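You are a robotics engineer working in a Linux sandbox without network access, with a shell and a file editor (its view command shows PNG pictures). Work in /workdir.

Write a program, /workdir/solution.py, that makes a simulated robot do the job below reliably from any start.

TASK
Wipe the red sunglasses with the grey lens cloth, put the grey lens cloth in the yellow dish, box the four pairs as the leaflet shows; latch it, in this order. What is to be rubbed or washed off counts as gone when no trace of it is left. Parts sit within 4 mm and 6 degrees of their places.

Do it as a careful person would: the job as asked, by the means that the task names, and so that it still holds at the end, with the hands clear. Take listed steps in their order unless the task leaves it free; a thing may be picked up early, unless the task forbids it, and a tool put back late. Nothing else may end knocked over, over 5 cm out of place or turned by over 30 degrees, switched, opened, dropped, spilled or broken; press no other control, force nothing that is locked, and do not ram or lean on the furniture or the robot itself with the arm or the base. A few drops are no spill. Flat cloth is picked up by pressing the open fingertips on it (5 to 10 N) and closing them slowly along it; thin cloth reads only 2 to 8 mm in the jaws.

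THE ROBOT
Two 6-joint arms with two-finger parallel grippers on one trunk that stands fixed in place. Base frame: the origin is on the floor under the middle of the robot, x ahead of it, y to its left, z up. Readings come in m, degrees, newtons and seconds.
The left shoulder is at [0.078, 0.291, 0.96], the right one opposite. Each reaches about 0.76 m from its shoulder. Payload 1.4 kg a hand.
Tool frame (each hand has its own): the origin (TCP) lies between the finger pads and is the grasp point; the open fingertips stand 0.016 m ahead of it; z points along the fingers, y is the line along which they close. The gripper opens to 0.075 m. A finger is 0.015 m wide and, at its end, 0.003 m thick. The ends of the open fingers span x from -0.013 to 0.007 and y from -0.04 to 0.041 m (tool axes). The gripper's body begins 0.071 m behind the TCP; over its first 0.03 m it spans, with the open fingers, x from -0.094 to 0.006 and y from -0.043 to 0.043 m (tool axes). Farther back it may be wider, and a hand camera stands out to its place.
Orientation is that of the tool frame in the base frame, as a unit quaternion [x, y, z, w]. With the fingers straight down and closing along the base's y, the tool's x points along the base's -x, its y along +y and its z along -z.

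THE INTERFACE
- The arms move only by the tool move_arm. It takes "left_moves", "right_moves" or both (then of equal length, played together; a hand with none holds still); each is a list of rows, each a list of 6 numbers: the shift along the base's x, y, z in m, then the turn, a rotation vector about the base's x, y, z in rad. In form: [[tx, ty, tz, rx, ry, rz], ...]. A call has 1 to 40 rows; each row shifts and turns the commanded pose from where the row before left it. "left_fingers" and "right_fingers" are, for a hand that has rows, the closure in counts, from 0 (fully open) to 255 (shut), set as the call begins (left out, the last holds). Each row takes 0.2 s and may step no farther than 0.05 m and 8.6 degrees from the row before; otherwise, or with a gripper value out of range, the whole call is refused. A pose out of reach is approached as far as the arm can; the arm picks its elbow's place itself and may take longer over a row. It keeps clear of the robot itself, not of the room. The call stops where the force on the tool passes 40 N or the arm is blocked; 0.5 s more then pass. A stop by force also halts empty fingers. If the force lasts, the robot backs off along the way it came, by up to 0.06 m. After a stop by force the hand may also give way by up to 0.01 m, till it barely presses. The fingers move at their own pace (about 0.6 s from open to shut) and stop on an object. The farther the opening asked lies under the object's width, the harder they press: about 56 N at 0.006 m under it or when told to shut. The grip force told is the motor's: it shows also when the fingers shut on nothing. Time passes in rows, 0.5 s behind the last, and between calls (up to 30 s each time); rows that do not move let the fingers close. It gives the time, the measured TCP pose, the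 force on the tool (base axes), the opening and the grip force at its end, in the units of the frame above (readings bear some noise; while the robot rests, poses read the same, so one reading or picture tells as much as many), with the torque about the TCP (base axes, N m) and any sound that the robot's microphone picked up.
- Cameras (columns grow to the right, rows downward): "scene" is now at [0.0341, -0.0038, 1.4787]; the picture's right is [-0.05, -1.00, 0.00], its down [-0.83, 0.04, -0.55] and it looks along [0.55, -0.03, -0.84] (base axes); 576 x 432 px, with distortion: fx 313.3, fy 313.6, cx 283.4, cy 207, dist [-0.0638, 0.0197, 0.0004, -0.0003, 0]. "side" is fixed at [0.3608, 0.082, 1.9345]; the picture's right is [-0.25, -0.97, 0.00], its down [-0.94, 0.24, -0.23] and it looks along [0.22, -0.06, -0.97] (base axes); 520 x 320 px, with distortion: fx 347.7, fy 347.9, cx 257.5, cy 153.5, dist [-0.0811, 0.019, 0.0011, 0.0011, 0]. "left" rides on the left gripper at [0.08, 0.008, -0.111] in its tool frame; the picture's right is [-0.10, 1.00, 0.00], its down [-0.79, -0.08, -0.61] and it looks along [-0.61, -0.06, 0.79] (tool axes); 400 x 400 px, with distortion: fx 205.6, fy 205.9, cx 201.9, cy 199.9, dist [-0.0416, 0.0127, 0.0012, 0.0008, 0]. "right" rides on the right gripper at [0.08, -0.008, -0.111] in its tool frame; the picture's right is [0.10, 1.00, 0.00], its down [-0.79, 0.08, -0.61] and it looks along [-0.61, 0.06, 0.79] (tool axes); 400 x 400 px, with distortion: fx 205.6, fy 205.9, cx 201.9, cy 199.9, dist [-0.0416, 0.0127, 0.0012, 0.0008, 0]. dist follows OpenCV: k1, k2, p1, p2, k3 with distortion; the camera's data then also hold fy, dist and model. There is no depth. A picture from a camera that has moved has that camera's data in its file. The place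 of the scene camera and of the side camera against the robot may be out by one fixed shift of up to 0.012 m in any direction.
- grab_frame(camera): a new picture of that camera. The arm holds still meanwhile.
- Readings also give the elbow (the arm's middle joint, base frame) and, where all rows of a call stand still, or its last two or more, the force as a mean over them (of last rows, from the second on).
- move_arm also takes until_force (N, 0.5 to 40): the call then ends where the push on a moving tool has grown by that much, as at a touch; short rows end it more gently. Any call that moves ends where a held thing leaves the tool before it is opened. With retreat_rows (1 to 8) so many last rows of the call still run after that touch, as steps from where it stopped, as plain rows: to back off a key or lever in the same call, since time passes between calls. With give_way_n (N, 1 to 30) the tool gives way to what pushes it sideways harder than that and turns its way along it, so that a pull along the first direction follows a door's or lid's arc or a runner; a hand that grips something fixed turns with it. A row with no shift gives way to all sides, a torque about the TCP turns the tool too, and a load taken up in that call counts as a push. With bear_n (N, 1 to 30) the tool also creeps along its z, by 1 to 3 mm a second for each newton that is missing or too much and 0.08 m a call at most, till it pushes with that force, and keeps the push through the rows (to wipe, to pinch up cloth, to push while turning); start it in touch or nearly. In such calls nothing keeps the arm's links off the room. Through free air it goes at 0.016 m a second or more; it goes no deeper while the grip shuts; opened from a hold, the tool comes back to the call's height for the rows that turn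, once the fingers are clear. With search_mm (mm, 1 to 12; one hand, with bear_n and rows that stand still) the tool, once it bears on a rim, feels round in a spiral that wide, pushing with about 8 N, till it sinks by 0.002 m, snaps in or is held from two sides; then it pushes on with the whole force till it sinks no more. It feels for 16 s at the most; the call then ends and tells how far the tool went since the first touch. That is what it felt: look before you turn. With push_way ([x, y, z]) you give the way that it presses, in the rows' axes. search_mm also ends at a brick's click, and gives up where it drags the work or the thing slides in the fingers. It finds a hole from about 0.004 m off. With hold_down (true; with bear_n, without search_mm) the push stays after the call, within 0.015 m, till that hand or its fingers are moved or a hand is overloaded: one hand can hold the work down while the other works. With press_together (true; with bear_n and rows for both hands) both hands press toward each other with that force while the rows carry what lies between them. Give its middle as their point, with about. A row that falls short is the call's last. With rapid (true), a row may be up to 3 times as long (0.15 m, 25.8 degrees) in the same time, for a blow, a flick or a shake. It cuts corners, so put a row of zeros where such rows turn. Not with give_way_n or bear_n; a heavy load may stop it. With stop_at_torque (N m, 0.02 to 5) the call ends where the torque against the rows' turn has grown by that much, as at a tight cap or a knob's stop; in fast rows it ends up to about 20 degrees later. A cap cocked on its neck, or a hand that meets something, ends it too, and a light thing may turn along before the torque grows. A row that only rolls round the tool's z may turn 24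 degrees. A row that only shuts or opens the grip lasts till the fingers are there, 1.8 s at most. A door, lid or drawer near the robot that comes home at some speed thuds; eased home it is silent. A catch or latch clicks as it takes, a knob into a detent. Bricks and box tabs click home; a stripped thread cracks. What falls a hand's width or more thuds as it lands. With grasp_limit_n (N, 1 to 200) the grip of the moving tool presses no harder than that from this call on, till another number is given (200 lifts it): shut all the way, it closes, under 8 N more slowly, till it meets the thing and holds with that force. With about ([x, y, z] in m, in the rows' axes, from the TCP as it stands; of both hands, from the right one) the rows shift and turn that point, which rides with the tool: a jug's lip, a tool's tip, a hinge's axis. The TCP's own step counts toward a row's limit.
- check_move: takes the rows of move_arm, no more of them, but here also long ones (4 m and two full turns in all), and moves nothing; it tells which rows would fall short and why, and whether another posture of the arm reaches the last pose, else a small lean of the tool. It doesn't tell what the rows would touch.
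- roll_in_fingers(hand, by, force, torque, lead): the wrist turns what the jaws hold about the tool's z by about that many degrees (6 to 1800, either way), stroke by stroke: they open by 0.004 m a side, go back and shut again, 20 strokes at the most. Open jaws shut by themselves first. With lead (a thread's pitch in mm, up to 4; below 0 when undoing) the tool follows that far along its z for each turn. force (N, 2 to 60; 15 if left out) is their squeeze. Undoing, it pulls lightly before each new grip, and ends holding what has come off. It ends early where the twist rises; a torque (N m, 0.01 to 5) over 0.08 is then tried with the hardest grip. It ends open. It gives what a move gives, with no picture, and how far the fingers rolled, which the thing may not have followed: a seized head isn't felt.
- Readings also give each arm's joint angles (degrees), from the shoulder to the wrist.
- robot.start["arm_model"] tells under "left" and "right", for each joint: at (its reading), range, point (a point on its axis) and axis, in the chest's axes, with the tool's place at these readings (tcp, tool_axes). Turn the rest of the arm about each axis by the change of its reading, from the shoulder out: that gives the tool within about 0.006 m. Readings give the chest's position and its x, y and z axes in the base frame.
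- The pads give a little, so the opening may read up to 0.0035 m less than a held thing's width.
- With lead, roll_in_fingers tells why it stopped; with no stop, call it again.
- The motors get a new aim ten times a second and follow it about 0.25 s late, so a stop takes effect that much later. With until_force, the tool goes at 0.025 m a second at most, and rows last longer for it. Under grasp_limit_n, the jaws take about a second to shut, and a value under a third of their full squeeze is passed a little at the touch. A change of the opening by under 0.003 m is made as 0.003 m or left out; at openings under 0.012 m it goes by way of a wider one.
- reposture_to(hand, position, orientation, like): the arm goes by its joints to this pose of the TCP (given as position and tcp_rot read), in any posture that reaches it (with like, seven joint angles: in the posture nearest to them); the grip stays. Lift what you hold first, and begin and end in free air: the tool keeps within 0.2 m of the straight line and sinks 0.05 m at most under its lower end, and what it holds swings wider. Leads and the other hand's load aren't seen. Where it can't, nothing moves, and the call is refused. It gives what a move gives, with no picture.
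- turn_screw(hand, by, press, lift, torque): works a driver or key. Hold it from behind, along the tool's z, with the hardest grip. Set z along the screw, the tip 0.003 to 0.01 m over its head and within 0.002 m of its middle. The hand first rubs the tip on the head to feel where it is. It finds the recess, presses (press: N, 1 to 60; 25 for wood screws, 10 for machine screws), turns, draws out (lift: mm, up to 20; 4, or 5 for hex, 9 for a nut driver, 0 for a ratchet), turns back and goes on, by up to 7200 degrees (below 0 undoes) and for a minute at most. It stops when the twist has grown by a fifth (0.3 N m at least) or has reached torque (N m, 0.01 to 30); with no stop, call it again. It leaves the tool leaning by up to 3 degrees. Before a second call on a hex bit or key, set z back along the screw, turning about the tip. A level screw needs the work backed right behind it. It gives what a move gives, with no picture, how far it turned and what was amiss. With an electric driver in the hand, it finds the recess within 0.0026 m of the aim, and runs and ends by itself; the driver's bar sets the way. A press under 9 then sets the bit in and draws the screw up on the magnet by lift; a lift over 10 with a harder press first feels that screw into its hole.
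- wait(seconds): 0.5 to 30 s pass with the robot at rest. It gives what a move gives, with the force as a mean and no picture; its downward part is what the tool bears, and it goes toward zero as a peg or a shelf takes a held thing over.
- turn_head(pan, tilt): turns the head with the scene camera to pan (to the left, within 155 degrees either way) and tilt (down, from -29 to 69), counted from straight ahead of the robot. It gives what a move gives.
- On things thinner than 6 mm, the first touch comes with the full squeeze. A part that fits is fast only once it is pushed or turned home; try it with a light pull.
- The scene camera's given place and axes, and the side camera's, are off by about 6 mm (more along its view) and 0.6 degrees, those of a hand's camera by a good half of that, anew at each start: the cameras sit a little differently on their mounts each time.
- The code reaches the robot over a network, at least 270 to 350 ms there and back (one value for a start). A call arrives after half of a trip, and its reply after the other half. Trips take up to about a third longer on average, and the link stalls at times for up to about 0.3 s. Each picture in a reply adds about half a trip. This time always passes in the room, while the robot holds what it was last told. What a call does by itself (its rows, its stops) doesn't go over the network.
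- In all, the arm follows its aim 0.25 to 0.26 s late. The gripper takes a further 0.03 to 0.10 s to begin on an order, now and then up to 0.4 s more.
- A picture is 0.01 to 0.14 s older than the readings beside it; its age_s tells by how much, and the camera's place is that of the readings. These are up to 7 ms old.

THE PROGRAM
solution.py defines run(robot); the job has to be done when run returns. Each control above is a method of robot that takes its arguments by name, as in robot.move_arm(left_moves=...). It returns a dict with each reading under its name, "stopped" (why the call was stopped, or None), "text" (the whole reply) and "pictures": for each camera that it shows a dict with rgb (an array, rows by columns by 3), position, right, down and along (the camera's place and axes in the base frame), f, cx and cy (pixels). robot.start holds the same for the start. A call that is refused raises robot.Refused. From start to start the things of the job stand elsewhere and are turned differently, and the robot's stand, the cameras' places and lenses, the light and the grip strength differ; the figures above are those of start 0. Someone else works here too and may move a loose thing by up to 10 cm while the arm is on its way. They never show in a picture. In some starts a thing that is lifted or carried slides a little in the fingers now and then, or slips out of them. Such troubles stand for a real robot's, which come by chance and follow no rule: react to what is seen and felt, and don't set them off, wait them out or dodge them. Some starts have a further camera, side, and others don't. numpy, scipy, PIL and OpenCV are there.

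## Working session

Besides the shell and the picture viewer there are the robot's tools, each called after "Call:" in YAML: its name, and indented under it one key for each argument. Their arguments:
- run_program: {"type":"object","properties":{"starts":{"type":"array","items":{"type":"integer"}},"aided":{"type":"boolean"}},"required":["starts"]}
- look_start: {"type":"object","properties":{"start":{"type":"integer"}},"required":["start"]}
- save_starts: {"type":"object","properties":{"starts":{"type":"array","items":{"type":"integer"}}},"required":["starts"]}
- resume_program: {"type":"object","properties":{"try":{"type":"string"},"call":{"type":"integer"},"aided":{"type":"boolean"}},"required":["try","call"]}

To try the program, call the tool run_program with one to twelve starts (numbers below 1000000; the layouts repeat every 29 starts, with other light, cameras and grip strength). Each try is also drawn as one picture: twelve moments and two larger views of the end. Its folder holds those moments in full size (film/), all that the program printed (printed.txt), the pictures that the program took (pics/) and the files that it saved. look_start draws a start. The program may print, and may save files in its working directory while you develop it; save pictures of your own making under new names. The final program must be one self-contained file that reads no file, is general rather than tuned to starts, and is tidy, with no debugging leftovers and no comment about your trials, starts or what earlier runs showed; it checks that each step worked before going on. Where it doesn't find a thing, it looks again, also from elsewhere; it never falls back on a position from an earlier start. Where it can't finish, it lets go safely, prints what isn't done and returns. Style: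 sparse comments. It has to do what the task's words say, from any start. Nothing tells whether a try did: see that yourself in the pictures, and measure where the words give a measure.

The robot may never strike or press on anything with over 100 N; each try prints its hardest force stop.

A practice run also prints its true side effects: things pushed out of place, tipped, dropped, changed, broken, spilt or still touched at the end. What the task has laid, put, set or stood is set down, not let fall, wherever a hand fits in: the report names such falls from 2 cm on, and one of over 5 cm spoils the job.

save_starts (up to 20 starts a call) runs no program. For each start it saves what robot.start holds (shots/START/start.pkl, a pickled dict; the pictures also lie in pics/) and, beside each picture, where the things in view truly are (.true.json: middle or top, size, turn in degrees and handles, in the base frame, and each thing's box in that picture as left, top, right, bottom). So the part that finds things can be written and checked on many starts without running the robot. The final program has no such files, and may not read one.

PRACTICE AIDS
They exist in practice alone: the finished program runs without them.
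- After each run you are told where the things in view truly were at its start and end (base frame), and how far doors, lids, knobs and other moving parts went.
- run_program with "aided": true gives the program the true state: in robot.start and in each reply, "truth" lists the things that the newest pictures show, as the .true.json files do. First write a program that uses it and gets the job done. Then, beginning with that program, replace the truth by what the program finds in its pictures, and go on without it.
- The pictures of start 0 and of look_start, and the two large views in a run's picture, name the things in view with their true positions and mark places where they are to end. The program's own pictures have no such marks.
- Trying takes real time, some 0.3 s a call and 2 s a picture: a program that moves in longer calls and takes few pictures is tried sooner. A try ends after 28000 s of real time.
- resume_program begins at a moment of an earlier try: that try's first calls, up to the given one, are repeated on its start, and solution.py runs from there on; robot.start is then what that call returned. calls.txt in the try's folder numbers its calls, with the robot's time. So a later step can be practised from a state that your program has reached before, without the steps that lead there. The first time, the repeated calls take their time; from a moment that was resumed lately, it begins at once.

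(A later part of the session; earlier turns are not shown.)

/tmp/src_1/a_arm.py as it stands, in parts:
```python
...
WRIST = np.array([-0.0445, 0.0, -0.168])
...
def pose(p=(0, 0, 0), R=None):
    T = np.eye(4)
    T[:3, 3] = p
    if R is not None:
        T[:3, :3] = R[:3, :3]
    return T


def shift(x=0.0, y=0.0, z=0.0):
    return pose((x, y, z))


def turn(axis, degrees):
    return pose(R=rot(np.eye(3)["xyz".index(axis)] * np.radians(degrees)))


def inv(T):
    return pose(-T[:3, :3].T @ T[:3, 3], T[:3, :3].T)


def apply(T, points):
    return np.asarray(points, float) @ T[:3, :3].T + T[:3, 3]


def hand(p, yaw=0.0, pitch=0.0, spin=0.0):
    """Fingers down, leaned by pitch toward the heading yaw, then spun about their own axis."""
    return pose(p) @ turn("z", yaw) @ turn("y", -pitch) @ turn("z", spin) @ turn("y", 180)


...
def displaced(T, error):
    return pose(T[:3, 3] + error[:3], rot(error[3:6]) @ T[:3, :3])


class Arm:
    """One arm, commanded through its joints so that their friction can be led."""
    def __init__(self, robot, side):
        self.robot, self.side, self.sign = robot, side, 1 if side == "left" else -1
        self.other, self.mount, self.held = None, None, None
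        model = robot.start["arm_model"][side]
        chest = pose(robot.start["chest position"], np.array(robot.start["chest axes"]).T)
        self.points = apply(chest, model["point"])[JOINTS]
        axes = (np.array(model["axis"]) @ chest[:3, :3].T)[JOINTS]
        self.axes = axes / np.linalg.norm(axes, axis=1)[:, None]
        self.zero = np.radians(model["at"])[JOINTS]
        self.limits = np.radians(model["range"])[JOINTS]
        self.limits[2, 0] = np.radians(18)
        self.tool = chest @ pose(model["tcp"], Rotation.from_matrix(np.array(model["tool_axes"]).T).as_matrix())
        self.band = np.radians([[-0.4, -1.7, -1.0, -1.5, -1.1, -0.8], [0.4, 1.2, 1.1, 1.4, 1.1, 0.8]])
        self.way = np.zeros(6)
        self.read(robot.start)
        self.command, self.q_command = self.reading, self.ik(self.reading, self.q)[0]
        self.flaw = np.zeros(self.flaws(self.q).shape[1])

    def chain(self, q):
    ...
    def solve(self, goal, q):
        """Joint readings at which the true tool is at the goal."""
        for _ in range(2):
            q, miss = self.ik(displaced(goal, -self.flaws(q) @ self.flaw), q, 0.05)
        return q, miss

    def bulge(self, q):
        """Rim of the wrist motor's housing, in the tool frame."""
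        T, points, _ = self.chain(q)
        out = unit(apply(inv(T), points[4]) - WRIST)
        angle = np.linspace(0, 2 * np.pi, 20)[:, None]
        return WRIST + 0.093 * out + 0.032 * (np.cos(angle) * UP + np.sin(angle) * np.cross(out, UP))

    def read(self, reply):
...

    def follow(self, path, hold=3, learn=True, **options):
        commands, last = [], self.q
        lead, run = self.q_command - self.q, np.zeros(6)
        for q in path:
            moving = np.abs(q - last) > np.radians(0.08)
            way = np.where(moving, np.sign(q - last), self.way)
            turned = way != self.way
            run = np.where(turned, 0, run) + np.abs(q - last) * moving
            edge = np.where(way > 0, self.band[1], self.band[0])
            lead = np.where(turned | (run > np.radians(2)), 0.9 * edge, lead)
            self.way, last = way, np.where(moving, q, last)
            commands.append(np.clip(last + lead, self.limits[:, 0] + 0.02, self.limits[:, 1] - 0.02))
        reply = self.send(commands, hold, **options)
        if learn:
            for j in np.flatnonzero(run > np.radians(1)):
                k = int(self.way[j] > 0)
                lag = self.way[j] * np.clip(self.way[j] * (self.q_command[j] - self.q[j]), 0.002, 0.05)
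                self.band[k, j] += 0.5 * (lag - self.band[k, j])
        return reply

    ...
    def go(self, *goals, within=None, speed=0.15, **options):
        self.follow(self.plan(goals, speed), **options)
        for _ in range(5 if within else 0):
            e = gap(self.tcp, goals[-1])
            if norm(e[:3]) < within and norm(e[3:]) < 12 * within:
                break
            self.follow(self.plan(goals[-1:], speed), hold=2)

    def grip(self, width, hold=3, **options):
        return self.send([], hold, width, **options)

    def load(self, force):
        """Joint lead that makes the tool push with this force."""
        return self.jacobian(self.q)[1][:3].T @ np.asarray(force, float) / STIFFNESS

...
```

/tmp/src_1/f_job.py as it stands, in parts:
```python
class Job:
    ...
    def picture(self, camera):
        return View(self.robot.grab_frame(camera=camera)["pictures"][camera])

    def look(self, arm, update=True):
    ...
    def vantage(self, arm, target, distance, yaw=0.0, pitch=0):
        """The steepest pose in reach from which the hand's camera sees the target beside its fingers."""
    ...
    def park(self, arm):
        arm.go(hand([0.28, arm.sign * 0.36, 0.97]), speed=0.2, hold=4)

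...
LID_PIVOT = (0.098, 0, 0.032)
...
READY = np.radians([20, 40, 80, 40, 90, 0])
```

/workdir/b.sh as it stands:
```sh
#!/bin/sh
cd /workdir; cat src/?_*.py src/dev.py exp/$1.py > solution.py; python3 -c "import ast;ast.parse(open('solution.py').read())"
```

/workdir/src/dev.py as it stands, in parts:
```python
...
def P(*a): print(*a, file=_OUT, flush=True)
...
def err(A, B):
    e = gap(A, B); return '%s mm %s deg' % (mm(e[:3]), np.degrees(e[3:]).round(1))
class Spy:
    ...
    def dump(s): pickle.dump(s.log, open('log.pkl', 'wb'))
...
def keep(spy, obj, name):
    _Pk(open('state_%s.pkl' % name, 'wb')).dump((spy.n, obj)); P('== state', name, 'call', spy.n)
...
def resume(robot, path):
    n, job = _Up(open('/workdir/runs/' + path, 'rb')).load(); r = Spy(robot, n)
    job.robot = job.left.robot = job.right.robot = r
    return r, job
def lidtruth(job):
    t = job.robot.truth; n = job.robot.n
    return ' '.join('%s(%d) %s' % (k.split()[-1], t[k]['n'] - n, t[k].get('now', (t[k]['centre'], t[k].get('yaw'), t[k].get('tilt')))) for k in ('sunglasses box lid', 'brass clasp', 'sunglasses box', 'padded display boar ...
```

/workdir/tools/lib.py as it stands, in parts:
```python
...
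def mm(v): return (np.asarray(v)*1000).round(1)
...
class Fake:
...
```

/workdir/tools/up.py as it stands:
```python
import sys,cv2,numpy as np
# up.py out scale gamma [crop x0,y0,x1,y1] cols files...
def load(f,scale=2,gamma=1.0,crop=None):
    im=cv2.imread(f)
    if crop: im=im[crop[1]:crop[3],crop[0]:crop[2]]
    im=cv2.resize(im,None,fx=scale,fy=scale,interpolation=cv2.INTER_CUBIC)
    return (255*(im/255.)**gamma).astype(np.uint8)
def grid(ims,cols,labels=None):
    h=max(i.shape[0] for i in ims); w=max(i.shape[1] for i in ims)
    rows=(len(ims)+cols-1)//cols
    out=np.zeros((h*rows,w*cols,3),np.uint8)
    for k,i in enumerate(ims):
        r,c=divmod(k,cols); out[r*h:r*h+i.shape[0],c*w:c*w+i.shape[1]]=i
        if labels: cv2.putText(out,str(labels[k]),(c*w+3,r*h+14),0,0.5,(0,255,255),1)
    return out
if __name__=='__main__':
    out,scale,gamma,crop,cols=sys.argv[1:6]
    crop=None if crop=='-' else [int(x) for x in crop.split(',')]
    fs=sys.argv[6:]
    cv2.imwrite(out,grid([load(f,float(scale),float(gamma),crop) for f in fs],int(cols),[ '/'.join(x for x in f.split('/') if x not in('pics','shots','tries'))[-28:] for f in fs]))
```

View /workdir/start0/pics/000_scene.png

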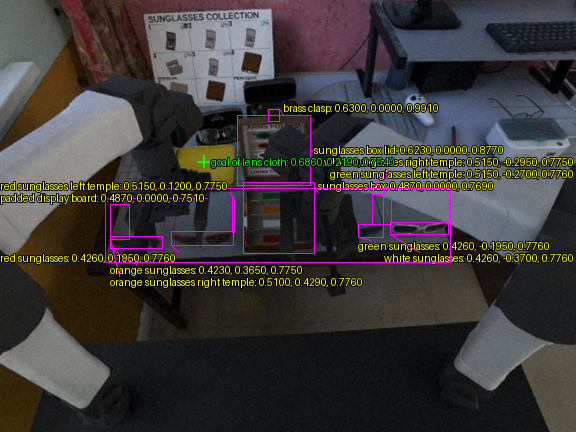

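```bash
cd /workdir && cat > tools/lidik.py <<'E'
from lib import *
import itertools
st=pickle.load(open('shots/0/start.pkl','rb'))
A={1:Arm(Fake(st),'left'),-1:Arm(Fake(st),'right')}
def at(box,s,a,yaw,pitch,r=.15):
    lid=box@pose(LID_PIVOT)@turn('y',a)
    H=hand(apply(lid,[-r,s*.088,.0135]),-s*yaw,pitch)
    n=H[:3,:3].T@lid[:3,2]
    sp=np.degrees(np.arctan2(n[0]*s,n[1]*s))
    return H@turn('z',-sp)
for bx in[(.487,0),(.487,-.05),(.437,-.1),(.437,0),(.437,.05)]:
  box=shift(*bx,.753)
  for s in(-1,1):
   for yaw,pitch in((50,78),):
    q=READY; print(bx,s,yaw,pitch)
    for a in(100,80,50,25,10):
        T=at(box,s,a,yaw,pitch); q,m=A[s].solve(T,q)
        print('   ',a,np.degrees(q).round(),round(m,4),'bulge z',apply(T,A[s].bulge(q))[:,2].min().round(3),'cam',apply(T,[.1,0,-.111]).round(2))
E
python3 tools/lidik.py
```

```text
(0.487, 0) -1 50 78
    100 [ 11.  40.  95. -30.  52.  -7.] 0.0 bulge z 1.089 cam [ 0.54 -0.18  0.86]
    80 [ 15.  29. 114. -39.  55. -30.] 0.0 bulge z 1.091 cam [ 0.52 -0.21  0.87]
    50 [ 20.  24. 138. -58.  61. -58.] 0.0 bulge z 1.052 cam [ 0.48 -0.23  0.87]
    25 [ 24.  35. 149. -81.  65. -77.] 0.0 bulge z 0.992 cam [ 0.45 -0.24  0.85]
    10 [ 26.  49. 151. -85.  66. -88.] 0.052 bulge z 0.947 cam [ 0.44 -0.24  0.83]
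(0.487, 0) 1 50 78
    100 [ 11.  40.  95. -31.  52.  -7.] 0.0 bulge z 1.089 cam [0.54 0.18 0.86]
    80 [ 15.  29. 114. -39.  55. -30.] 0.0 bulge z 1.091 cam [0.52 0.21 0.87]
    50 [ 20.  24. 138. -58.  61. -58.] 0.0 bulge z 1.052 cam [0.48 0.23 0.87]
    25 [ 24.  35. 149. -81.  65. -77.] 0.0 bulge z 0.992 cam [0.45 0.24 0.85]
    10 [ 26.  49. 151. -85.  66. -88.] 0.0524 bulge z 0.947 cam [0.44 0.24 0.83]
(0.487, -0.05) -1 50 78
    100 [  5.  39.  97. -30.  46.  -9.] 0.0 bulge z 1.088 cam [ 0.54 -0.23  0.86]
    80 [  8.  27. 117. -38.  49. -32.] 0.0 bulge z 1.09 cam [ 0.52 -0.26  0.87]
    50 [ 12.  21. 141. -58.  53. -61.] 0.0 bulge z 1.051 cam [ 0.48 -0.28  0.87]
    25 [ 14.  34. 153. -82.  55. -80.] 0.0 bulge z 0.99 cam [ 0.45 -0.29  0.85]
    10 [ 15.  49. 155. -85.  56. -91.] 0.0642 bulge z 0.946 cam [ 0.44 -0.29  0.83]
(0.487, -0.05) 1 50 78
    100 [ 17.  43.  91. -30.  58.  -5.] 0.0 bulge z 1.09 cam [0.54 0.13 0.86]
    80 [ 21.  32. 110. -39.  62. -28.] 0.0 bulge z 1.092 cam [0.52 0.16 0.87]
    50 [ 28.  27. 133. -57.  68. -56.] 0.0 bulge z 1.053 cam [0.48 0.18 0.87]
    25 [ 33.  37. 144. -78.  73. -75.] 0.0 bulge z 0.992 cam [0.45 0.19 0.85]
    10 [ 34.  49. 144. -85.  75. -86.] 0.0273 bulge z 0.948 cam [0.44 0.19 0.83]
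(0.437, -0.1) -1 50 78
    100 [ -1.  30. 113. -34.  41. -11.] 0.0 bulge z 1.086 cam [ 0.49 -0.28  0.86]
    80 [  1.  18. 131. -41.  42. -35.] 0.0 bulge z 1.088 cam [ 0.47 -0.31  0.87]
    50 [  3.  13. 154. -60.  44. -64.] 0.0 bulge z 1.049 cam [ 0.43 -0.33  0.87]
    25 [  4.  32. 167. -85.  46. -83.] 0.0297 bulge z 0.988 cam [ 0.4  -0.34  0.85]
    10 [  5.  52. 172. -85.  46. -94.] 0.1358 bulge z 0.943 cam [ 0.39 -0.34  0.83]
(0.437, -0.1) 1 50 78
    100 [ 25.  38. 101. -35.  65.  -3.] 0.0 bulge z 1.091 cam [0.49 0.08 0.86]
    80 [ 30.  28. 117. -42.  71. -26.] 0.0 bulge z 1.093 cam [0.47 0.11 0.87]
    50 [ 39.  25. 137. -59.  79. -54.] 0.0 bulge z 1.054 cam [0.43 0.13 0.87]
    25 [ 46.  37. 145. -80.  86. -72.] 0.0 bulge z 0.993 cam [0.4  0.14 0.85]
    10 [ 48.  49. 146. -85.  88. -83.] 0.0347 bulge z 0.948 cam [0.39 0.14 0.83]
(0.437, 0) -1 50 78
    100 [ 13.  32. 111. -37.  54.  -6.] 0.0 bulge z 1.089 cam [ 0.49 -0.18  0.86]
    80 [ 17.  21. 127. -44.  57. -30.] 0.0 bulge z 1.092 cam [ 0.47 -0.21  0.87]
    50 [ 24.  17. 149. -63.  64. -57.] 0.0 bulge z 1.053 cam [ 0.43 -0.23  0.87]
    25 [ 29.  34. 160. -85.  69. -76.] 0.0279 bulge z 0.992 cam [ 0.4  -0.24  0.85]
    10 [ 31.  50. 165. -85.  72. -86.] 0.1263 bulge z 0.948 cam [ 0.39 -0.24  0.83]
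(0.437, 0) 1 50 78
    100 [ 13.  32. 111. -37.  53.  -6.] 0.0 bulge z 1.089 cam [0.49 0.18 0.86]
    80 [ 17.  21. 127. -44.  57. -30.] 0.0 bulge z 1.092 cam [0.47 0.21 0.87]
    50 [ 23.  17. 149. -63.  64. -57.] 0.0 bulge z 1.053 cam [0.43 0.23 0.87]
    25 [ 29.  34. 160. -85.  69. -76.] 0.0283 bulge z 0.992 cam [0.4  0.24 0.85]
    10 [ 31.  50. 166. -85.  72. -86.] 0.1269 bulge z 0.948 cam [0.39 0.24 0.83]
(0.437, 0.05) -1 50 78
    100 [ 19.  34. 107. -37.  60.  -4.] 0.0 bulge z 1.09 cam [ 0.49 -0.13  0.86]
    80 [ 24.  24. 123. -44.  64. -28.] 0.0 bulge z 1.093 cam [ 0.47 -0.16  0.87]
    50 [ 32.  21. 144. -62.  72. -55.] 0.0 bulge z 1.053 cam [ 0.43 -0.18  0.87]
    25 [ 38.  35. 153. -85.  79. -74.] 0.004 bulge z 0.993 cam [ 0.4  -0.19  0.85]
    10 [ 41.  49. 155. -85.  81. -84.] 0.0797 bulge z 0.948 cam [ 0.39 -0.19  0.83]
(0.437, 0.05) 1 50 78
    100 [  6.  30. 113. -36.  47.  -8.] 0.0 bulge z 1.088 cam [0.49 0.23 0.86]
    80 [  9.  19. 130. -43.  50. -32.] 0.0 bulge z 1.09 cam [0.47 0.26 0.87]
    50 [ 14.  15. 153. -63.  55. -60.] 0.0 bulge z 1.051 cam [0.43 0.28 0.87]
    25 [ 18.  34. 165. -85.  58. -79.] 0.0406 bulge z 0.991 cam [0.4  0.29 0.85]
    10 [ 19.  51. 172. -85.  60. -89.] 0.1529 bulge z 0.946 cam [0.39 0.29 0.83]
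```

```bash
cd /workdir && cat > exp/t4.py <<'E'
def run(robot):
    r,J=resume(robot,'025_start13/state_stowed_red.pkl')
    try:
        A=J.right; s=-1
        def at(a,back=0.0,up=0.0):
            lid=J.scene.box@pose(LID_PIVOT)@turn('y',a)
            H=hand(apply(lid,[-.15,s*.088,.0135+up]),-s*50,np.interp(a,[20,70],[58,78]))
            n=H[:3,:3].T@lid[:3,2]
            return H@turn('z',-np.degrees(np.arctan2(n[0]*s,n[1]*s)))@shift(z=.012-back)
        A.go(at(100,.08),width=.045,hold=5); J.look(A)
        A.go(at(100),speed=.05,within=.003); J.picture(A.side)
        A.grip(.034)
        for a in(92,84,70,55):
            A.go(at(a),speed=.05); J.picture('scene'); P(a,err(at(a),A.tcp),A.force,lidtruth(J))
        keep(r,J,'half')
        A.grip(.06); A.grip(.06,hold=8); J.picture('scene'); P('opened',A.force,lidtruth(J)); J.picture(A.side)
        A.grip(.034)
        for a in(40,28):
            A.go(at(a),speed=.05); J.picture('scene'); P(a,err(at(a),A.tcp),A.force,lidtruth(J))
        keep(r,J,'low')
        A.grip(.05); A.grip(.05,hold=8); J.picture('scene'); P('opened',A.force,lidtruth(J)); J.picture(A.side)
    except Exception: P(traceback.format_exc())
    finally: r.dump()
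E
./b.sh t4
```

```text
(no output)
```

Call:
resume_program:
  try: "025_start13"
  call: 165
  aided: true

```text
start 13: the program ran to its end; ended at 479 s after 27 calls; force stops 0; side effects: co lid is still touched; picture: runs/027_start13/film.png
truly, at the start (base frame, m): red sunglasses middle [0.426, 0.195, 0.776], turned -90.0 degrees; dish top [0.686, 0.219, 0.754], turned -90.0 degrees; green sunglasses middle [0.426, -0.195, 0.776], turned -90.0 degrees; orange sunglasses middle [0.423, 0.365, 0.775], turned -90.0 degrees; white sunglasses middle [0.426, -0.37, 0.776], turned -90.0 degrees; red sunglasses right temple middle [0.515, 0.27, 0.775], turned to 0.0 degrees (shut 88.0, open 0.0); orange sunglasses left temple middle [0.51, 0.301, 0.776], turned to 0.0 degrees (shut 84.0, open 0.0); red sunglasses left temple middle [0.515, 0.12, 0.775], turned to 0.0 degrees (shut 84.0, open 0.0); sunglasses box middle [0.487, 0.0, 0.769], turned -90.0 degrees; padded display board middle [0.487, 0.0, 0.751], turned -90.0 degrees; green sunglasses right temple middle [0.515, -0.12, 0.776], turned to 0.0 degrees (shut 88.0, open 0.0); orange sunglasses right temple middle [0.51, 0.429, 0.776], turned to 0.0 degrees (shut 88.0, open 0.0); brass clasp middle [0.63, 0.0, 0.991], turned to 90.0 degrees (shut 0.0, open 90.0); sunglasses box lid middle [0.623, 0.0, 0.877], turned to 100.0 degrees (shut 0.0, open 100.0); green sunglasses left temple middle [0.515, -0.27, 0.776], turned to 0.0 degrees (shut 84.0, open 0.0); white sunglasses right temple middle [0.515, -0.295, 0.775], turned to 0.0 degrees (shut 88.0, open 0.0)
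truly, at the end (base frame, m): red sunglasses middle [0.422, 0.002, 0.782], turned -85.0 degrees; dish top [0.686, 0.219, 0.754], turned -90.0 degrees; green sunglasses middle [0.56, 0.014, 0.782], turned -85.0 degrees; orange sunglasses middle [0.514, 0.011, 0.781], turned -84.0 degrees; white sunglasses middle [0.468, 0.008, 0.782], turned -85.0 degrees; sunglasses box lid middle [0.51, 0.009, 0.843], turned to 23.0 degrees (shut 0.0, open 100.0); brass clasp middle [0.4, 0.0, 0.876], turned to 89.1 degrees (shut 0.0, open 90.0); red sunglasses right temple middle [0.43, -0.003, 0.781], turned to 88.5 degrees (shut 88.0, open 0.0); white sunglasses right temple middle [0.476, 0.004, 0.781], turned to 88.5 degrees (shut 88.0, open 0.0); red sunglasses left temple middle [0.437, 0.008, 0.781], turned to 83.5 degrees (shut 84.0, open 0.0); orange sunglasses right temple middle [0.521, -0.005, 0.782], turned to 88.5 degrees (shut 88.0, open 0.0); white sunglasses left temple middle [0.482, 0.015, 0.781], turned to 83.5 degrees (shut 84.0, open 0.0); sunglasses box middle [0.494, 0.008, 0.769], turned -85.0 degrees; padded display board middle [0.487, 0.0, 0.751], turned -90.0 degrees; orange sunglasses left temple middle [0.525, 0.028, 0.782], turned to 83.3 degrees (shut 84.0, open 0.0); green sunglasses right temple middle [0.568, 0.009, 0.782], turned to 88.5 degrees (shut 88.0, open 0.0)
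truly, parts that move: red sunglasses right temple turns from 88 (shut) to 0 (open) degrees: 0 at the start, 0 to 88.5 on the way, 88.5 at the end; orange sunglasses left temple turns from 84 (shut) to 0 (open) degrees: 0 at the start, 0 to 83.4 on the way, 83.3 at the end; red sunglasses left temple turns from 84 (shut) to 0 (open) degrees: 0 at the start, 0 to 83.5 on the way, 83.5 at the end; green sunglasses right temple turns from 88 (shut) to 0 (open) degrees: 0 at the start, 0 to 88.5 on the way, 88.5 at the end; orange sunglasses right temple turns from 88 (shut) to 0 (open) degrees: 0 at the start, 0 to 88.5 on the way, 88.5 at the end; brass clasp turns from 0 (shut) to 90 (open) degrees: 90 at the start, 89.1 to 90 on the way, 89.1 at the end; sunglasses box lid turns from 0 (shut) to 100 (open) degrees: 100 at the start, 23 to 100 on the way, 23 at the end; green sunglasses left temple turns from 84 (shut) to 0 (open) degrees: 0 at the start, 0 to 83.5 on the way, 83.5 at the end
```

```bash
cd /workdir && cat runs/027_start13/out.txt; ls runs/027_start13/*.png; python3 tools/up.py /tmp/a.png 1.2 0.7 - 3 runs/027_start13/p*_right.png
```

```text
167 scene 27/0.82 surprise [ 0.2 -0.5 -0.8] [-0.1  0.2 -0.3] box [0.4888 0.0001 0.7572 0.0027]
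92 [  1.4  -5.9 -15.1] mm [-0.5  1.6 -1. ] deg [ 5.3  0.5 -2.1] lid(0) 97.6 clasp(0) 90.0 box(0) ([0.487, 0.0, 0.769], -90.0, 0) board(0) ([0.487, 0.0, 0.751], -90.0, 0)
84 [  1.3  -4.6 -10.9] mm [-0.6  1.4 -1.1] deg [ 5.5 -0.9 -2.1] lid(0) 88.1 clasp(0) 90.0 box(0) ([0.488, 0.001, 0.769], -89.0, 0) board(0) ([0.487, 0.0, 0.751], -90.0, 0)
70 [ 0.1 -0.9 -3.5] mm [ 0.2  0.5 -0. ] deg [ 4.7  0.1 -2.3] lid(0) 69.9 clasp(0) 90.0 box(0) ([0.491, 0.005, 0.769], -87.0, 0) board(0) ([0.487, 0.0, 0.751], -90.0, 0)
55 [ 2.5 -2.2  0.5] mm [ 0.3  0.  -1. ] deg [ 3.1 -1.3 -2.3] lid(0) 54.0 clasp(0) 90.0 box(0) ([0.494, 0.009, 0.769], -85.0, 0) board(-2) ([0.487, 0.0, 0.751], -90.0, 0)
== state half call 179
opened [ 3.1  1.2 -2. ] lid(0) 45.7 clasp(0) 89.6 box(0) ([0.494, 0.009, 0.769], -85.0, 0) board(-5) ([0.487, 0.0, 0.751], -90.0, 0)
40 [-2.3  5.8  2.8] mm [ 0.3 -0.5  1.5] deg [ 3.1  1.3 -2.8] lid(0) 36.5 clasp(0) 89.4 box(0) ([0.494, 0.008, 0.769], -85.0, 0) board(0) ([0.487, 0.0, 0.751], -90.0, 0)
28 [3.  3.  7.7] mm [ 0.3 -1.3  0.4] deg [ 1.3 -0.6  3.4] lid(0) 28.2 clasp(0) 89.3 box(0) ([0.494, 0.008, 0.769], -85.0, 0) board(0) ([0.487, 0.0, 0.751], -90.0, 0)
== state low call 188
opened [ 0.4 -0.7  0.8] lid(0) 23.0 clasp(0) 89.1 box(0) ([0.494, 0.008, 0.769], -85.0, 0) board(0) ([0.487, 0.0, 0.751], -90.0, 0)
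runs/027_start13/film.png
runs/027_start13/p0167_right.png
runs/027_start13/p0170_right.png
runs/027_start13/p0173_scene.png
runs/027_start13/p0175_scene.png
runs/027_start13/p0177_scene.png
runs/027_start13/p0179_scene.png
runs/027_start13/p0182_scene.png
runs/027_start13/p0183_right.png
runs/027_start13/p0186_scene.png
runs/027_start13/p0188_scene.png
runs/027_start13/p0191_scene.png
runs/027_start13/p0192_right.png
```

View /workdir/runs/027_start13/film.png

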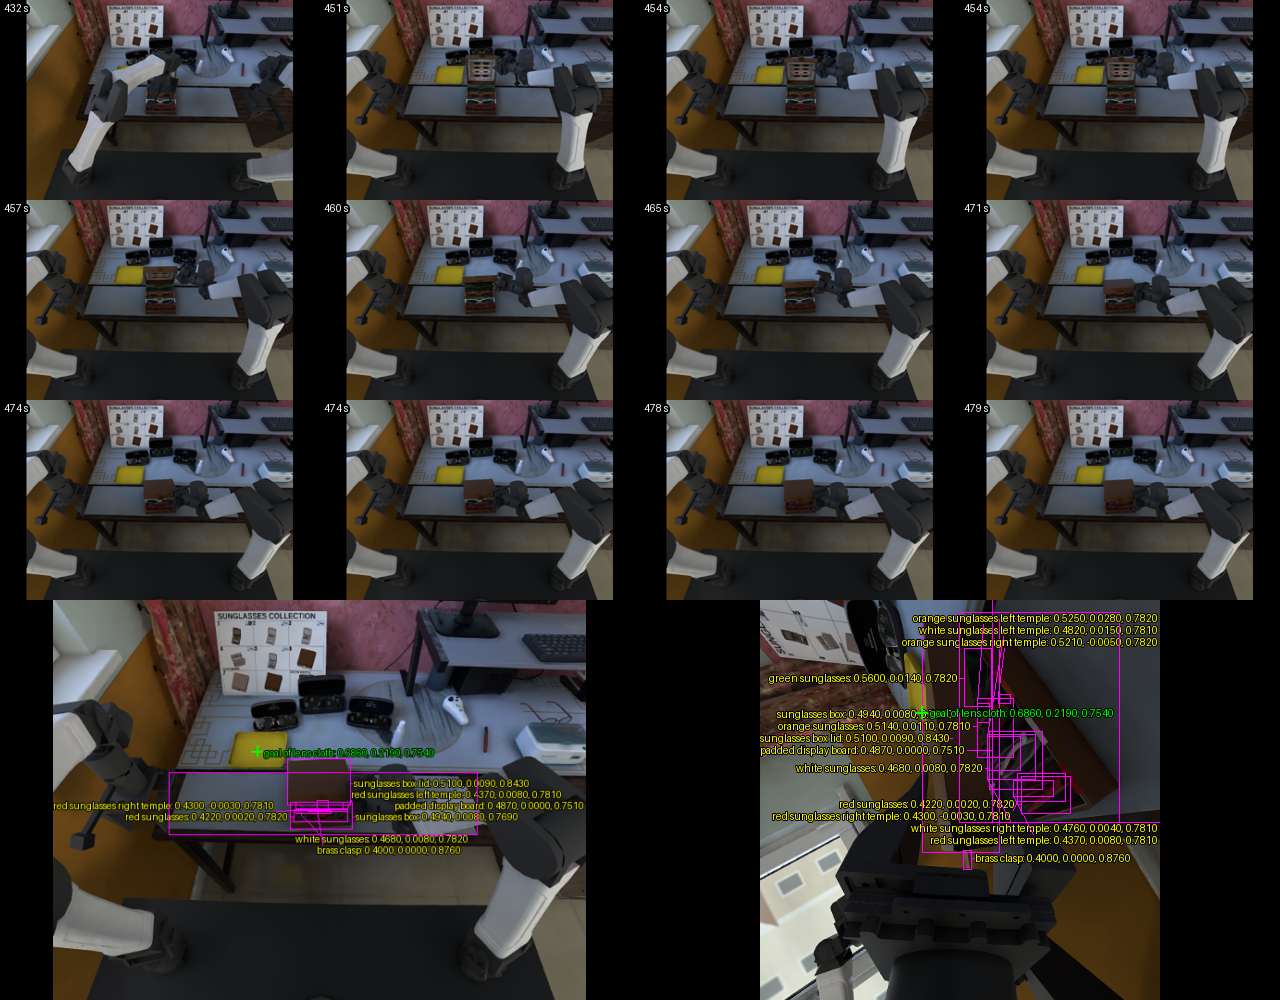

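View /tmp/a.png

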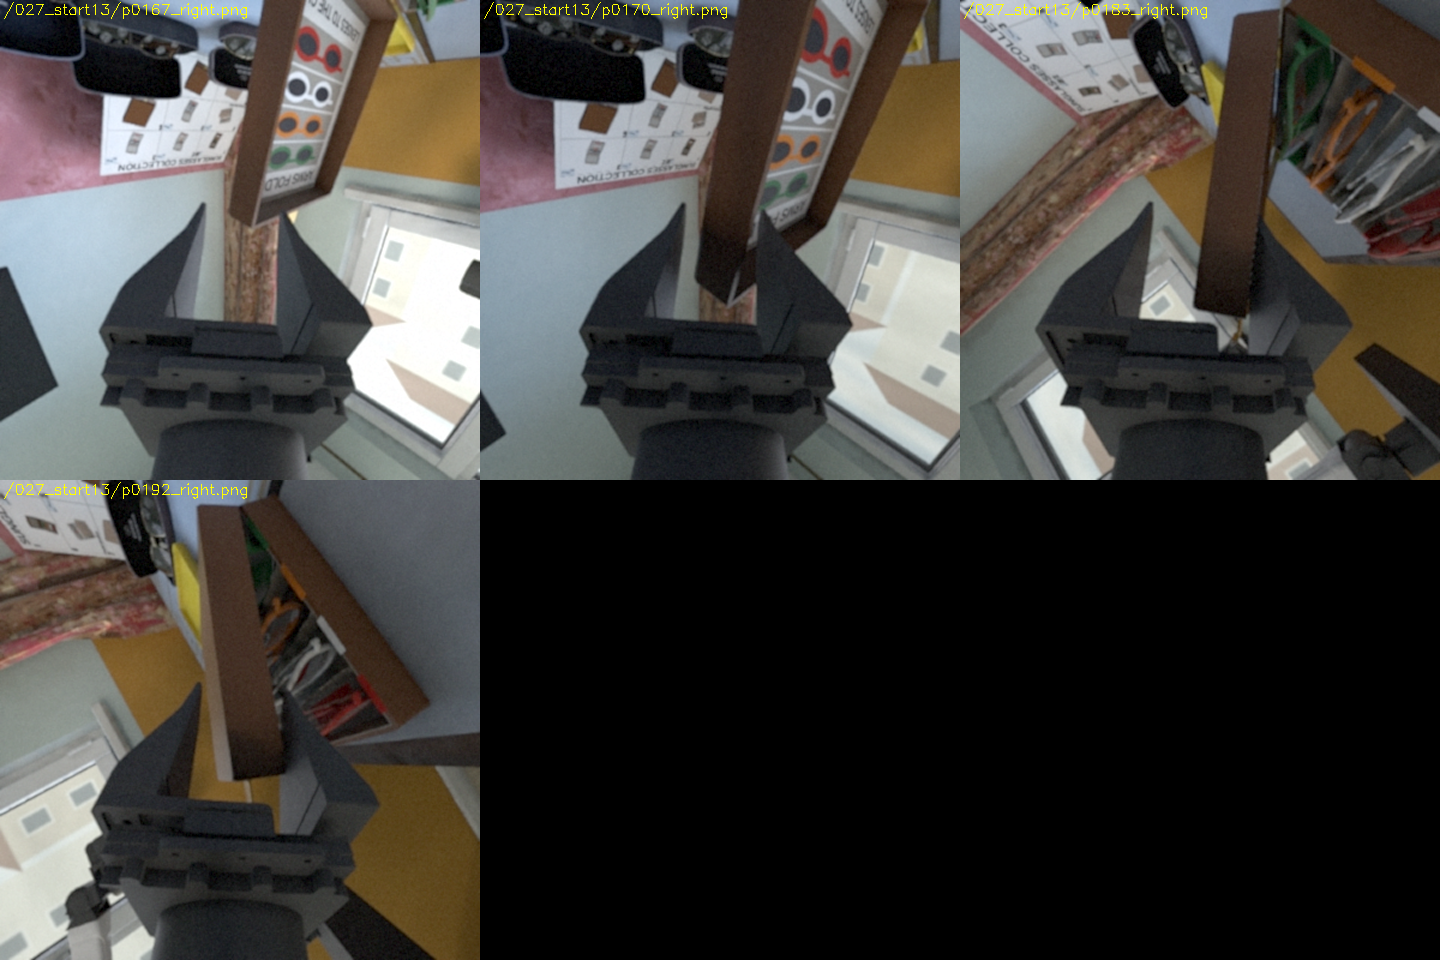

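```bash
cd /workdir && cat > tools/lag.py <<'E'
# lag.py RUN : replays the run's own solution.py and records joint lags
import sys,os,pickle,runpy,shutil,numpy as np
run=sys.argv[1]
log=pickle.load(open(f'/workdir/runs/{run}/log.pkl','rb'))
class End(BaseException): pass
class R:
    class Refused(Exception): pass
    start=log[0]; i=0
    def __getattr__(s,name):
        def f(**k):
            s.i+=1
            if s.i>=len(log) or log[s.i]['call']!=name: raise End('diverged at %d: %s'%(s.i,name))
            return log[s.i]
        return f
shutil.rmtree('/tmp/replay',ignore_errors=True); os.makedirs('/tmp/replay'); os.chdir('/tmp/replay')
g=runpy.run_path(f'/workdir/runs/{run}/solution.py')
A=g['Arm']; old=A.follow; rec=[]
def follow(s,path,*a,**k):
    q0,c0=s.q.copy(),s.q_command.copy(); r=old(s,path,*a,**k)
    rec.append(dict(n=s.robot.n,side=s.side,q0=q0,c0=c0,path=np.array(path),q=s.q.copy(),c=s.q_command.copy(),way=s.way.copy(),hold=k.get('hold',3),F=s.force,held=s.held is not None)); return r
A.follow=follow
try: g['run'](R())
except End as e: print(e)
pickle.dump(rec,open(f'/tmp/lag_{run}.pkl','wb'))
np.set_printoptions(precision=2,suppress=True,linewidth=200,formatter={'float':lambda x:'%6.2f'%x})
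if len(sys.argv)>2:
  for r in rec: print(r['n'],r['side'][0],r['hold'],'moved',np.degrees(r['q']-r['q0']),'lag',np.degrees(r['c']-r['q']),'err',np.degrees(r['q']-r['path'][-1]))
E
python3 tools/lag.py 027_start13 v
```

```text
166 r 5 moved [ 17.90  30.18   0.41 -104.26 -42.87   3.83] lag [  0.70   1.43  -0.97  -1.84  -0.83   0.90] err [ -0.41  -0.44  -0.08   0.70  -0.13  -0.07]
168 r 3 moved [  6.85  12.71 -16.86   1.81   6.08   2.59] lag [  0.36   1.78  -1.79   1.94   0.90   0.59] err [  0.10  -0.64   0.83  -0.54   0.10   0.24]
169 r 2 moved [ -0.25   0.44  -0.83   0.91  -0.20  -0.30] lag [ -0.08   1.97  -1.79   1.57  -0.74  -0.89] err [ -0.15  -0.20   0.00   0.37  -0.10  -0.06]
172 r 3 moved [  1.11  -3.85   8.59  -3.49   2.11  -9.77] lag [  0.81  -2.09   0.40  -1.60   0.26  -0.90] err [ -0.42   1.30   0.14   0.20   0.64  -0.05]
174 r 3 moved [  1.52  -4.77   7.59  -3.11   1.50  -9.23] lag [  1.09  -2.23   0.57  -2.16  -0.51  -0.91] err [ -0.28   0.89  -0.12   0.75   0.77   0.03]
176 r 3 moved [  2.62  -6.04  12.72  -8.19   1.48 -14.36] lag [  0.95  -2.10   0.49  -1.55  -0.25  -1.15] err [ -0.18   0.43  -0.01  -0.13  -0.26   0.30]
178 r 3 moved [  3.42  -5.43   8.43   2.51   5.09 -17.62] lag [  0.97  -1.93   0.57   1.99  -0.30  -1.58] err [ -0.16   0.15  -0.11  -0.42   0.63   0.64]
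185 r 3 moved [  2.84  -2.23   6.51   0.51   2.51 -13.50] lag [  0.46  -1.60   0.48   1.26   1.27  -0.82] err [  0.38  -0.16   0.00  -0.30  -1.05  -0.37]
187 r 3 moved [  1.98   0.53   3.11   0.28   3.89  -8.91] lag [  0.33   1.88   0.93   1.46   0.77  -0.57] err [  0.13  -0.51  -0.47  -0.16  -0.09  -0.39]
```

```bash
cd /workdir && time python3 tools/lag.py 025_start13 && cat > tools/lagfit.py <<'E'
from lib import *
st=pickle.load(open('shots/0/start.pkl','rb'))
A={s:Arm(Fake(st),s) for s in('left','right')}
rec=sum((pickle.load(open(f'/tmp/lag_{r}.pkl','rb')) for r in sys.argv[1:]),[])
def grav(a,q):
    T,p,ax=a.chain(q)
    ms=[(0.5*(p[1]+p[2]),1.2,2),(0.5*(p[2]+p[3]),1.0,3),(p[4],0.45,4),(apply(T,WRIST),.4,5),(apply(T,[-.03,0,-.085]),0.8,6)]
    return np.array([sum(m*9.81*np.cross(ax[j],c-p[j])[2] for c,m,k in ms if j<k) for j in range(6)])
for side in A:
  rs=[r for r in rec if r['side']==side]
  G=np.array([grav(A[side],r['q']) for r in rs])
  for j in range(6):
    X=[];Y=[]
    for r,g in zip(rs,G):
        P=np.r_[[r['q0']],r['path']][:,j]; w=r['way'][j]
        d=np.diff(P)[::-1]; k=np.argmax(np.r_[d*w<-1e-4,True]); run=np.degrees(abs(d[:k].sum()))
        if run>2: X.append([w,w*abs(g[j]),g[j],1]);Y.append(np.degrees(r['c'][j]-r['q'][j]))
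    X=np.array(X);Y=np.array(Y)
    o='%s J%d n=%d g %.1f..%.1f'%(side,j+1,len(Y),X[:,2].min(),X[:,2].max())
    for cols in([0,3],[0,1,2],[0,1,2,3]):
        Z=X[:,cols]; c=np.linalg.solve(Z.T@Z+1e-3*np.eye(len(cols)),Z.T@Y); e=Y-Z@c
        o+='  | %s rms %.2f med %.2f'%(c.round(2),e.std(),np.median(abs(e)))
    print(o)
E
python3 tools/lagfit.py 025_start13 027_start13
```

```text
left J1 n=19 g 0.0..0.0  | [0.26 0.23] rms 0.22 med 0.17  | [0.27 0.   0.  ] rms 0.22 med 0.23  | [0.26 0.   0.   0.23] rms 0.22 med 0.17
left J2 n=30 g -12.9..-0.9  | [ 1.25 -0.07] rms 0.53 med 0.52  | [0.2  0.14 0.03] rms 0.26 med 0.19  | [0.11 0.15 0.06 0.26] rms 0.25 med 0.20
left J3 n=23 g -6.8..-4.3  | [ 1.27 -0.53] rms 0.35 med 0.28  | [1.04 0.04 0.09] rms 0.35 med 0.26  | [ 1.05  0.04  0.09 -0.02] rms 0.35 med 0.26
left J4 n=28 g -1.7..0.1  | [1.21 0.1 ] rms 0.50 med 0.31  | [ 1.22 -0.03  0.05] rms 0.49 med 0.26  | [ 1.17 -0.03  0.29  0.28] rms 0.47 med 0.27
left J5 n=16 g -0.2..0.0  | [0.8  0.21] rms 0.24 med 0.16  | [ 0.93 -0.73 -0.88] rms 0.25 med 0.18  | [ 0.88 -0.57  0.18  0.23] rms 0.23 med 0.17
left J6 n=18 g -0.1..0.1  | [0.71 0.26] rms 0.29 med 0.11  | [ 0.79 -0.1  -1.37] rms 0.29 med 0.25  | [ 0.65  3.57 -3.09  0.3 ] rms 0.26 med 0.14
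right J1 n=29 g 0.0..0.0  | [0.38 0.05] rms 0.26 med 0.14  | [0.39 0.   0.  ] rms 0.26 med 0.11  | [0.38 0.   0.   0.05] rms 0.26 med 0.14
right J2 n=38 g -13.3..-1.4  | [ 1.36 -0.2 ] rms 0.49 med 0.37  | [0.4  0.12 0.03] rms 0.23 med 0.14  | [0.34 0.13 0.05 0.18] rms 0.22 med 0.17
right J3 n=35 g -6.8..-4.5  | [ 1.04 -0.31] rms 0.31 med 0.24  | [-0.34  0.23  0.05] rms 0.29 med 0.19  | [ 0.09  0.16 -0.13 -1.1 ] rms 0.27 med 0.17
right J4 n=38 g -1.7..0.2  | [1.53 0.08] rms 0.36 med 0.20  | [ 1.34  0.22 -0.11] rms 0.34 med 0.16  | [ 1.33  0.22 -0.08  0.05] rms 0.34 med 0.17
right J5 n=26 g -0.3..0.1  | [ 0.99 -0.06] rms 0.30 med 0.16  | [ 0.99 -0.1   0.41] rms 0.30 med 0.15  | [ 1.   -0.15  0.34 -0.02] rms 0.30 med 0.15
right J6 n=34 g -0.1..0.1  | [ 0.85 -0.16] rms 0.28 med 0.14  | [ 0.78  1.78 -0.7 ] rms 0.29 med 0.17  | [ 0.86 -0.24 -0.15 -0.16] rms 0.28 med 0.15
real	0m12.442s
user	0m19.371s
sys	0m0.775s
```

```bash
cd /workdir && cat >> tools/lagfit.py <<'E'
X=[];Y=[]
for r in rec:
    a=A[r['side']]; T,p,ax=a.chain(r['q']); X.append([1,-np.cross(ax[1],p[2:].mean(0)-p[1])[2]]); Y.append(-grav(a,r['q'])[1])
X=np.array(X);Y=np.array(Y);c=np.linalg.lstsq(X,Y,rcond=None)[0];print(c,(Y-X@c).std(),X[:,1].min(),X[:,1].max())
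E
python3 tools/lagfit.py 025_start13 027_start13 | tail -1
```

```text
[-0.4642 31.1681] 0.17283315458300602 0.041131979916939544 0.44236072834656737
```

```bash
cd /workdir && python3 - <<'E'
s=open('src/a_arm.py').read()
s=s.replace('''    def follow(self, path''','''    def drag(self, q):
        """Friction of each joint as a share of its band; the shoulder's grows with the reach."""
        _, points, axes = self.chain(q)
        lever = abs(np.cross(axes[1], points[2:].mean(0) - points[1])[2])
        return np.array([1, 0.19 + 3.1 * lever, 1, 1, 1, 1])

    def follow(self, path''')
s=s.replace("edge = np.where(way > 0, self.band[1], self.band[0])\n","edge = np.where(way > 0, self.band[1], self.band[0]) * self.drag(q)\n")
s=s.replace("self.band[k, j] += 0.5 * (lag - self.band[k, j])","self.band[k, j] += 0.35 * (lag / self.drag(self.q)[j] - self.band[k, j])")
s=s.replace("np.where(way > 0, self.band[1], self.band[0])\n        self.way","np.where(way > 0, self.band[1], self.band[0]) * self.drag(self.q)\n        self.way")
s=s.replace("[[-0.4, -1.7, -1.0, -1.5, -1.1, -0.8], [0.4, 1.2, 1.1, 1.4, 1.1, 0.8]]","[[-0.35, -1.5, -1.5, -1.4, -1.0, -0.8], [0.4, 1.1, 0.8, 1.4, 1.0, 0.8]]")
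s=s.replace("0.9 * edge","0.95 * edge")
open('src/a_arm.py','w').write(s)
E
cat > exp/t4.py <<'E'
def run(robot):
    r,J=resume(robot,'025_start13/state_stowed_red.pkl')
    try:
        A=J.right; s=-1; W=.046
        A.band=np.radians([[-0.35, -1.5, -1.5, -1.4, -1.0, -0.8], [0.4, 1.1, 0.8, 1.4, 1.0, 0.8]])
        def at(a,depth):
            lid=J.scene.box@pose(LID_PIVOT)@turn('y',a)
            H=hand(apply(lid,[-.15,s*.088,0]),-s*np.interp(a,[20,100],[80,60]),np.interp(a,[20,70],[60,78]))
            n=H[:3,:3].T@lid[:3,2]
            return H@turn('z',-np.degrees(np.arctan2(n[0]*s,n[1]*s)))@shift(-.002,s*W/2,depth-.016)
        A.go(at(95,-.03),width=W,hold=5)
        A.go(at(95,.045),speed=.05,within=.003); J.picture(A.side)
        for a,d in((85,.042),(70,.035),(45,.03),(22,.024),(12,.015),(5,.009)):
            A.go(at(a,d),speed=.06,learn=False); J.picture('scene'); P(a,err(at(a,d),A.tcp),A.force,np.degrees(A.q).round(),lidtruth(J))
        J.picture(A.side)
        A.go(at(2.5,.002),displaced(at(2.5,0),[0,s*.02,0,0,0,0]),speed=.015,learn=False); J.picture(A.side); J.picture('scene');P(lidtruth(J))
        A.go(at(10,-.05)); J.park(A)
        keep(r,J,'shut')
        A.go(J.vantage(A,apply(J.scene.box,[-.1,0,.035]),.17,70,15),hold=5); J.picture(A.side)
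    except Exception: P(traceback.format_exc())
    finally: r.dump()
E
cat > tools/lidik.py <<'E'
from lib import *
st=pickle.load(open('shots/0/start.pkl','rb'))
A={1:Arm(Fake(st),'left'),-1:Arm(Fake(st),'right')};W=.046
def at(a,depth):
            lid=box@pose(LID_PIVOT)@turn('y',a)
            H=hand(apply(lid,[-.15,s*.088,0]),-s*np.interp(a,[20,100],[80,60]),np.interp(a,[20,70],[60,78]))
            n=H[:3,:3].T@lid[:3,2]
            return H@turn('z',-np.degrees(np.arctan2(n[0]*s,n[1]*s)))@shift(-.002,s*W/2,depth-.016)
for bx in[(.487,0),(.437,-.1),(.437,0),(.437,.05)]:
  box=shift(*bx,.753)
  for s in(1 if bx[1]<-.02 else -1,):
    q=READY; print(bx,s)
    for a,d in((95,-.03),(95,.045),(70,.035),(45,.03),(22,.024),(5,.009),(2.5,-.01)):
        T=at(a,d); q,m=A[s].solve(T,q); L=inv(box@pose(LID_PIVOT)@turn('y',100 if a==95 else a))@T
        print('   ',a,np.degrees(q).round(),round(m,4),'cam',apply(T,[.1,0,-.111]).round(2),'tips',mm(apply(L,[0,W/2,.016])),mm(apply(L,[0,-W/2,.016])))
E
python3 tools/lidik.py; ./b.sh t4
```

```text
(0.487, 0) -1
    95 [  3.  36.  97. -21.  34. -19.] 0.0 cam [ 0.54 -0.25  0.87] tips [-155.1 -113.3  -28.2] [-162.8 -135.3   11.4]
    95 [ 10.  46.  84. -21.  41. -15.] 0.0 cam [ 0.57 -0.19  0.86] tips [-145.8  -49.     9.2] [-153.6  -71.    48.9]
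    70 [ 12.  32. 108. -30.  36. -42.] 0.0 cam [ 0.55 -0.21  0.87] tips [-140.6  -55.7    9.8] [-144.9  -67.9   54. ]
    45 [ 15.  25. 120. -18.  37. -78.] 0.0 cam [ 0.53 -0.22  0.88] tips [-138.7  -60.2   -2.1] [-137.3  -57.4   43.8]
    22 [  17.   25.  127.  -12.   39. -110.] 0.0 cam [ 0.53 -0.2   0.88] tips [-143.9  -66.7   -9.5] [-137.4  -49.8   32.8]
    5 [  16.   30.  135.  -21.   39. -115.] 0.0294 cam [ 0.52 -0.2   0.87] tips [-150.2  -79.9   -4.4] [-145.3  -58.1   35.9]
    2.5 [  13.   28.  136.  -19.   37. -115.] 0.0414 cam [ 0.51 -0.21  0.88] tips [-153.7  -96.1    4.9] [-149.2  -73.9   45. ]
(0.437, -0.1) 1
    95 [ 17.  30. 108. -32.  47. -12.] 0.0 cam [0.49 0.15 0.87] tips [-162.8  135.3   11.4] [-155.1  113.3  -28.2]
    95 [ 23.  42.  92. -29.  53. -10.] 0.0 cam [0.52 0.09 0.86] tips [-153.6   71.    48.9] [-145.8   49.     9.2]
    70 [ 27.  30. 113. -38.  50. -35.] 0.0 cam [0.5  0.11 0.87] tips [-144.9   67.9   54. ] [-140.6   55.7    9.8]
    45 [ 32.  24. 124. -31.  51. -65.] 0.0 cam [0.48 0.12 0.88] tips [-137.3   57.4   43.8] [-138.7   60.2   -2.1]
    22 [ 36.  26. 131. -28.  53. -92.] 0.0 cam [0.48 0.1  0.88] tips [-137.4   49.8   32.8] [-143.9   66.7   -9.5]
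    5 [  36.   31.  138.  -41.   53. -110.] 0.0 cam [0.47 0.1  0.87] tips [-145.3   58.1   35.9] [-150.2   79.9   -4.4]
    2.5 [  33.   30.  141.  -41.   51. -115.] 0.0 cam [0.46 0.11 0.88] tips [-149.2   73.9   45. ] [-153.7   96.1    4.9]
(0.437, 0) -1
    95 [  4.  27. 112. -27.  35. -19.] 0.0 cam [ 0.49 -0.25  0.87] tips [-155.1 -113.3  -28.2] [-162.8 -135.3   11.4]
    95 [ 12.  37. 101. -29.  42. -15.] 0.0 cam [ 0.52 -0.19  0.86] tips [-145.8  -49.     9.2] [-153.6  -71.    48.9]
    70 [ 13.  24. 122. -36.  38. -41.] 0.0 cam [ 0.5  -0.21  0.87] tips [-140.6  -55.7    9.8] [-144.9  -67.9   54. ]
    45 [ 17.  16. 133. -24.  39. -76.] 0.0 cam [ 0.48 -0.22  0.88] tips [-138.7  -60.2   -2.1] [-137.3  -57.4   43.8]
    22 [  20.   18.  140.  -19.   41. -106.] 0.0 cam [ 0.48 -0.2   0.88] tips [-143.9  -66.7   -9.5] [-137.4  -49.8   32.8]
    5 [  18.   25.  147.  -31.   40. -115.] 0.0229 cam [ 0.47 -0.2   0.87] tips [-150.2  -79.9   -4.4] [-145.3  -58.1   35.9]
    2.5 [  15.   23.  149.  -28.   38. -115.] 0.0354 cam [ 0.46 -0.21  0.88] tips [-153.7  -96.1    4.9] [-149.2  -73.9   45. ]
(0.437, 0.05) -1
    95 [ 11.  28. 111. -31.  41. -15.] 0.0 cam [ 0.49 -0.2   0.87] tips [-155.1 -113.3  -28.2] [-162.8 -135.3   11.4]
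    95 [ 18.  39.  97. -30.  48. -12.] 0.0 cam [ 0.52 -0.14  0.86] tips [-145.8  -49.     9.2] [-153.6  -71.    48.9]
    70 [ 20.  27. 118. -38.  44. -38.] 0.0 cam [ 0.5  -0.16  0.87] tips [-140.6  -55.7    9.8] [-144.9  -67.9   54. ]
    45 [ 25.  20. 130. -29.  45. -69.] 0.0 cam [ 0.48 -0.17  0.88] tips [-138.7  -60.2   -2.1] [-137.3  -57.4   43.8]
    22 [ 28.  21. 136. -26.  47. -98.] 0.0 cam [ 0.48 -0.15  0.88] tips [-143.9  -66.7   -9.5] [-137.4  -49.8   32.8]
    5 [  28.   28.  144.  -38.   47. -115.] 0.0043 cam [ 0.47 -0.15  0.87] tips [-150.2  -79.9   -4.4] [-145.3  -58.1   35.9]
    2.5 [  25.   26.  146.  -37.   45. -115.] 0.0144 cam [ 0.46 -0.16  0.88] tips [-153.7  -96.1    4.9] [-149.2  -73.9   45. ]
```

```bash
cd /workdir && sed -i 's/np.interp(a,\[20,100\],\[80,60\])/62/; s/W=.046/W=.058/' exp/t4.py tools/lidik.py && sed -i 's/at(95,/at(92,/g; s/((85,.042),(70,.035),(45,.03),(22,.024),(12,.015),(5,.009))/((75,.046),(60,.04),(45,.03),(22,.02),(12,.015),(4,.01))/; s/at(92,.045)/at(92,.05)/; s/at(2.5,/at(1.5,/g' exp/t4.py && python3 tools/lidik.py | grep -E "^\(| 2.5 "; ./b.sh t4
```

```text
(0.487, 0) -1
    2.5 [  21.   26.  147.  -46.   55. -111.] 0.0 cam [ 0.47 -0.23  0.88] tips [-156.   -94.7    4.8] [-142.4  -70.3   55.6]
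(0.437, -0.1) 1
    2.5 [ 43.  29. 146. -53.  74. -97.] 0.0 cam [0.42 0.13 0.88] tips [-142.4   70.3   55.6] [-156.    94.7    4.8]
(0.437, 0) -1
    2.5 [  25.   22.  158.  -55.   59. -108.] 0.0 cam [ 0.42 -0.23  0.88] tips [-156.   -94.7    4.8] [-142.4  -70.3   55.6]
(0.437, 0.05) -1
    2.5 [  35.   25.  153.  -56.   67. -102.] 0.0 cam [ 0.42 -0.18  0.88] tips [-156.   -94.7    4.8] [-142.4  -70.3   55.6]
```

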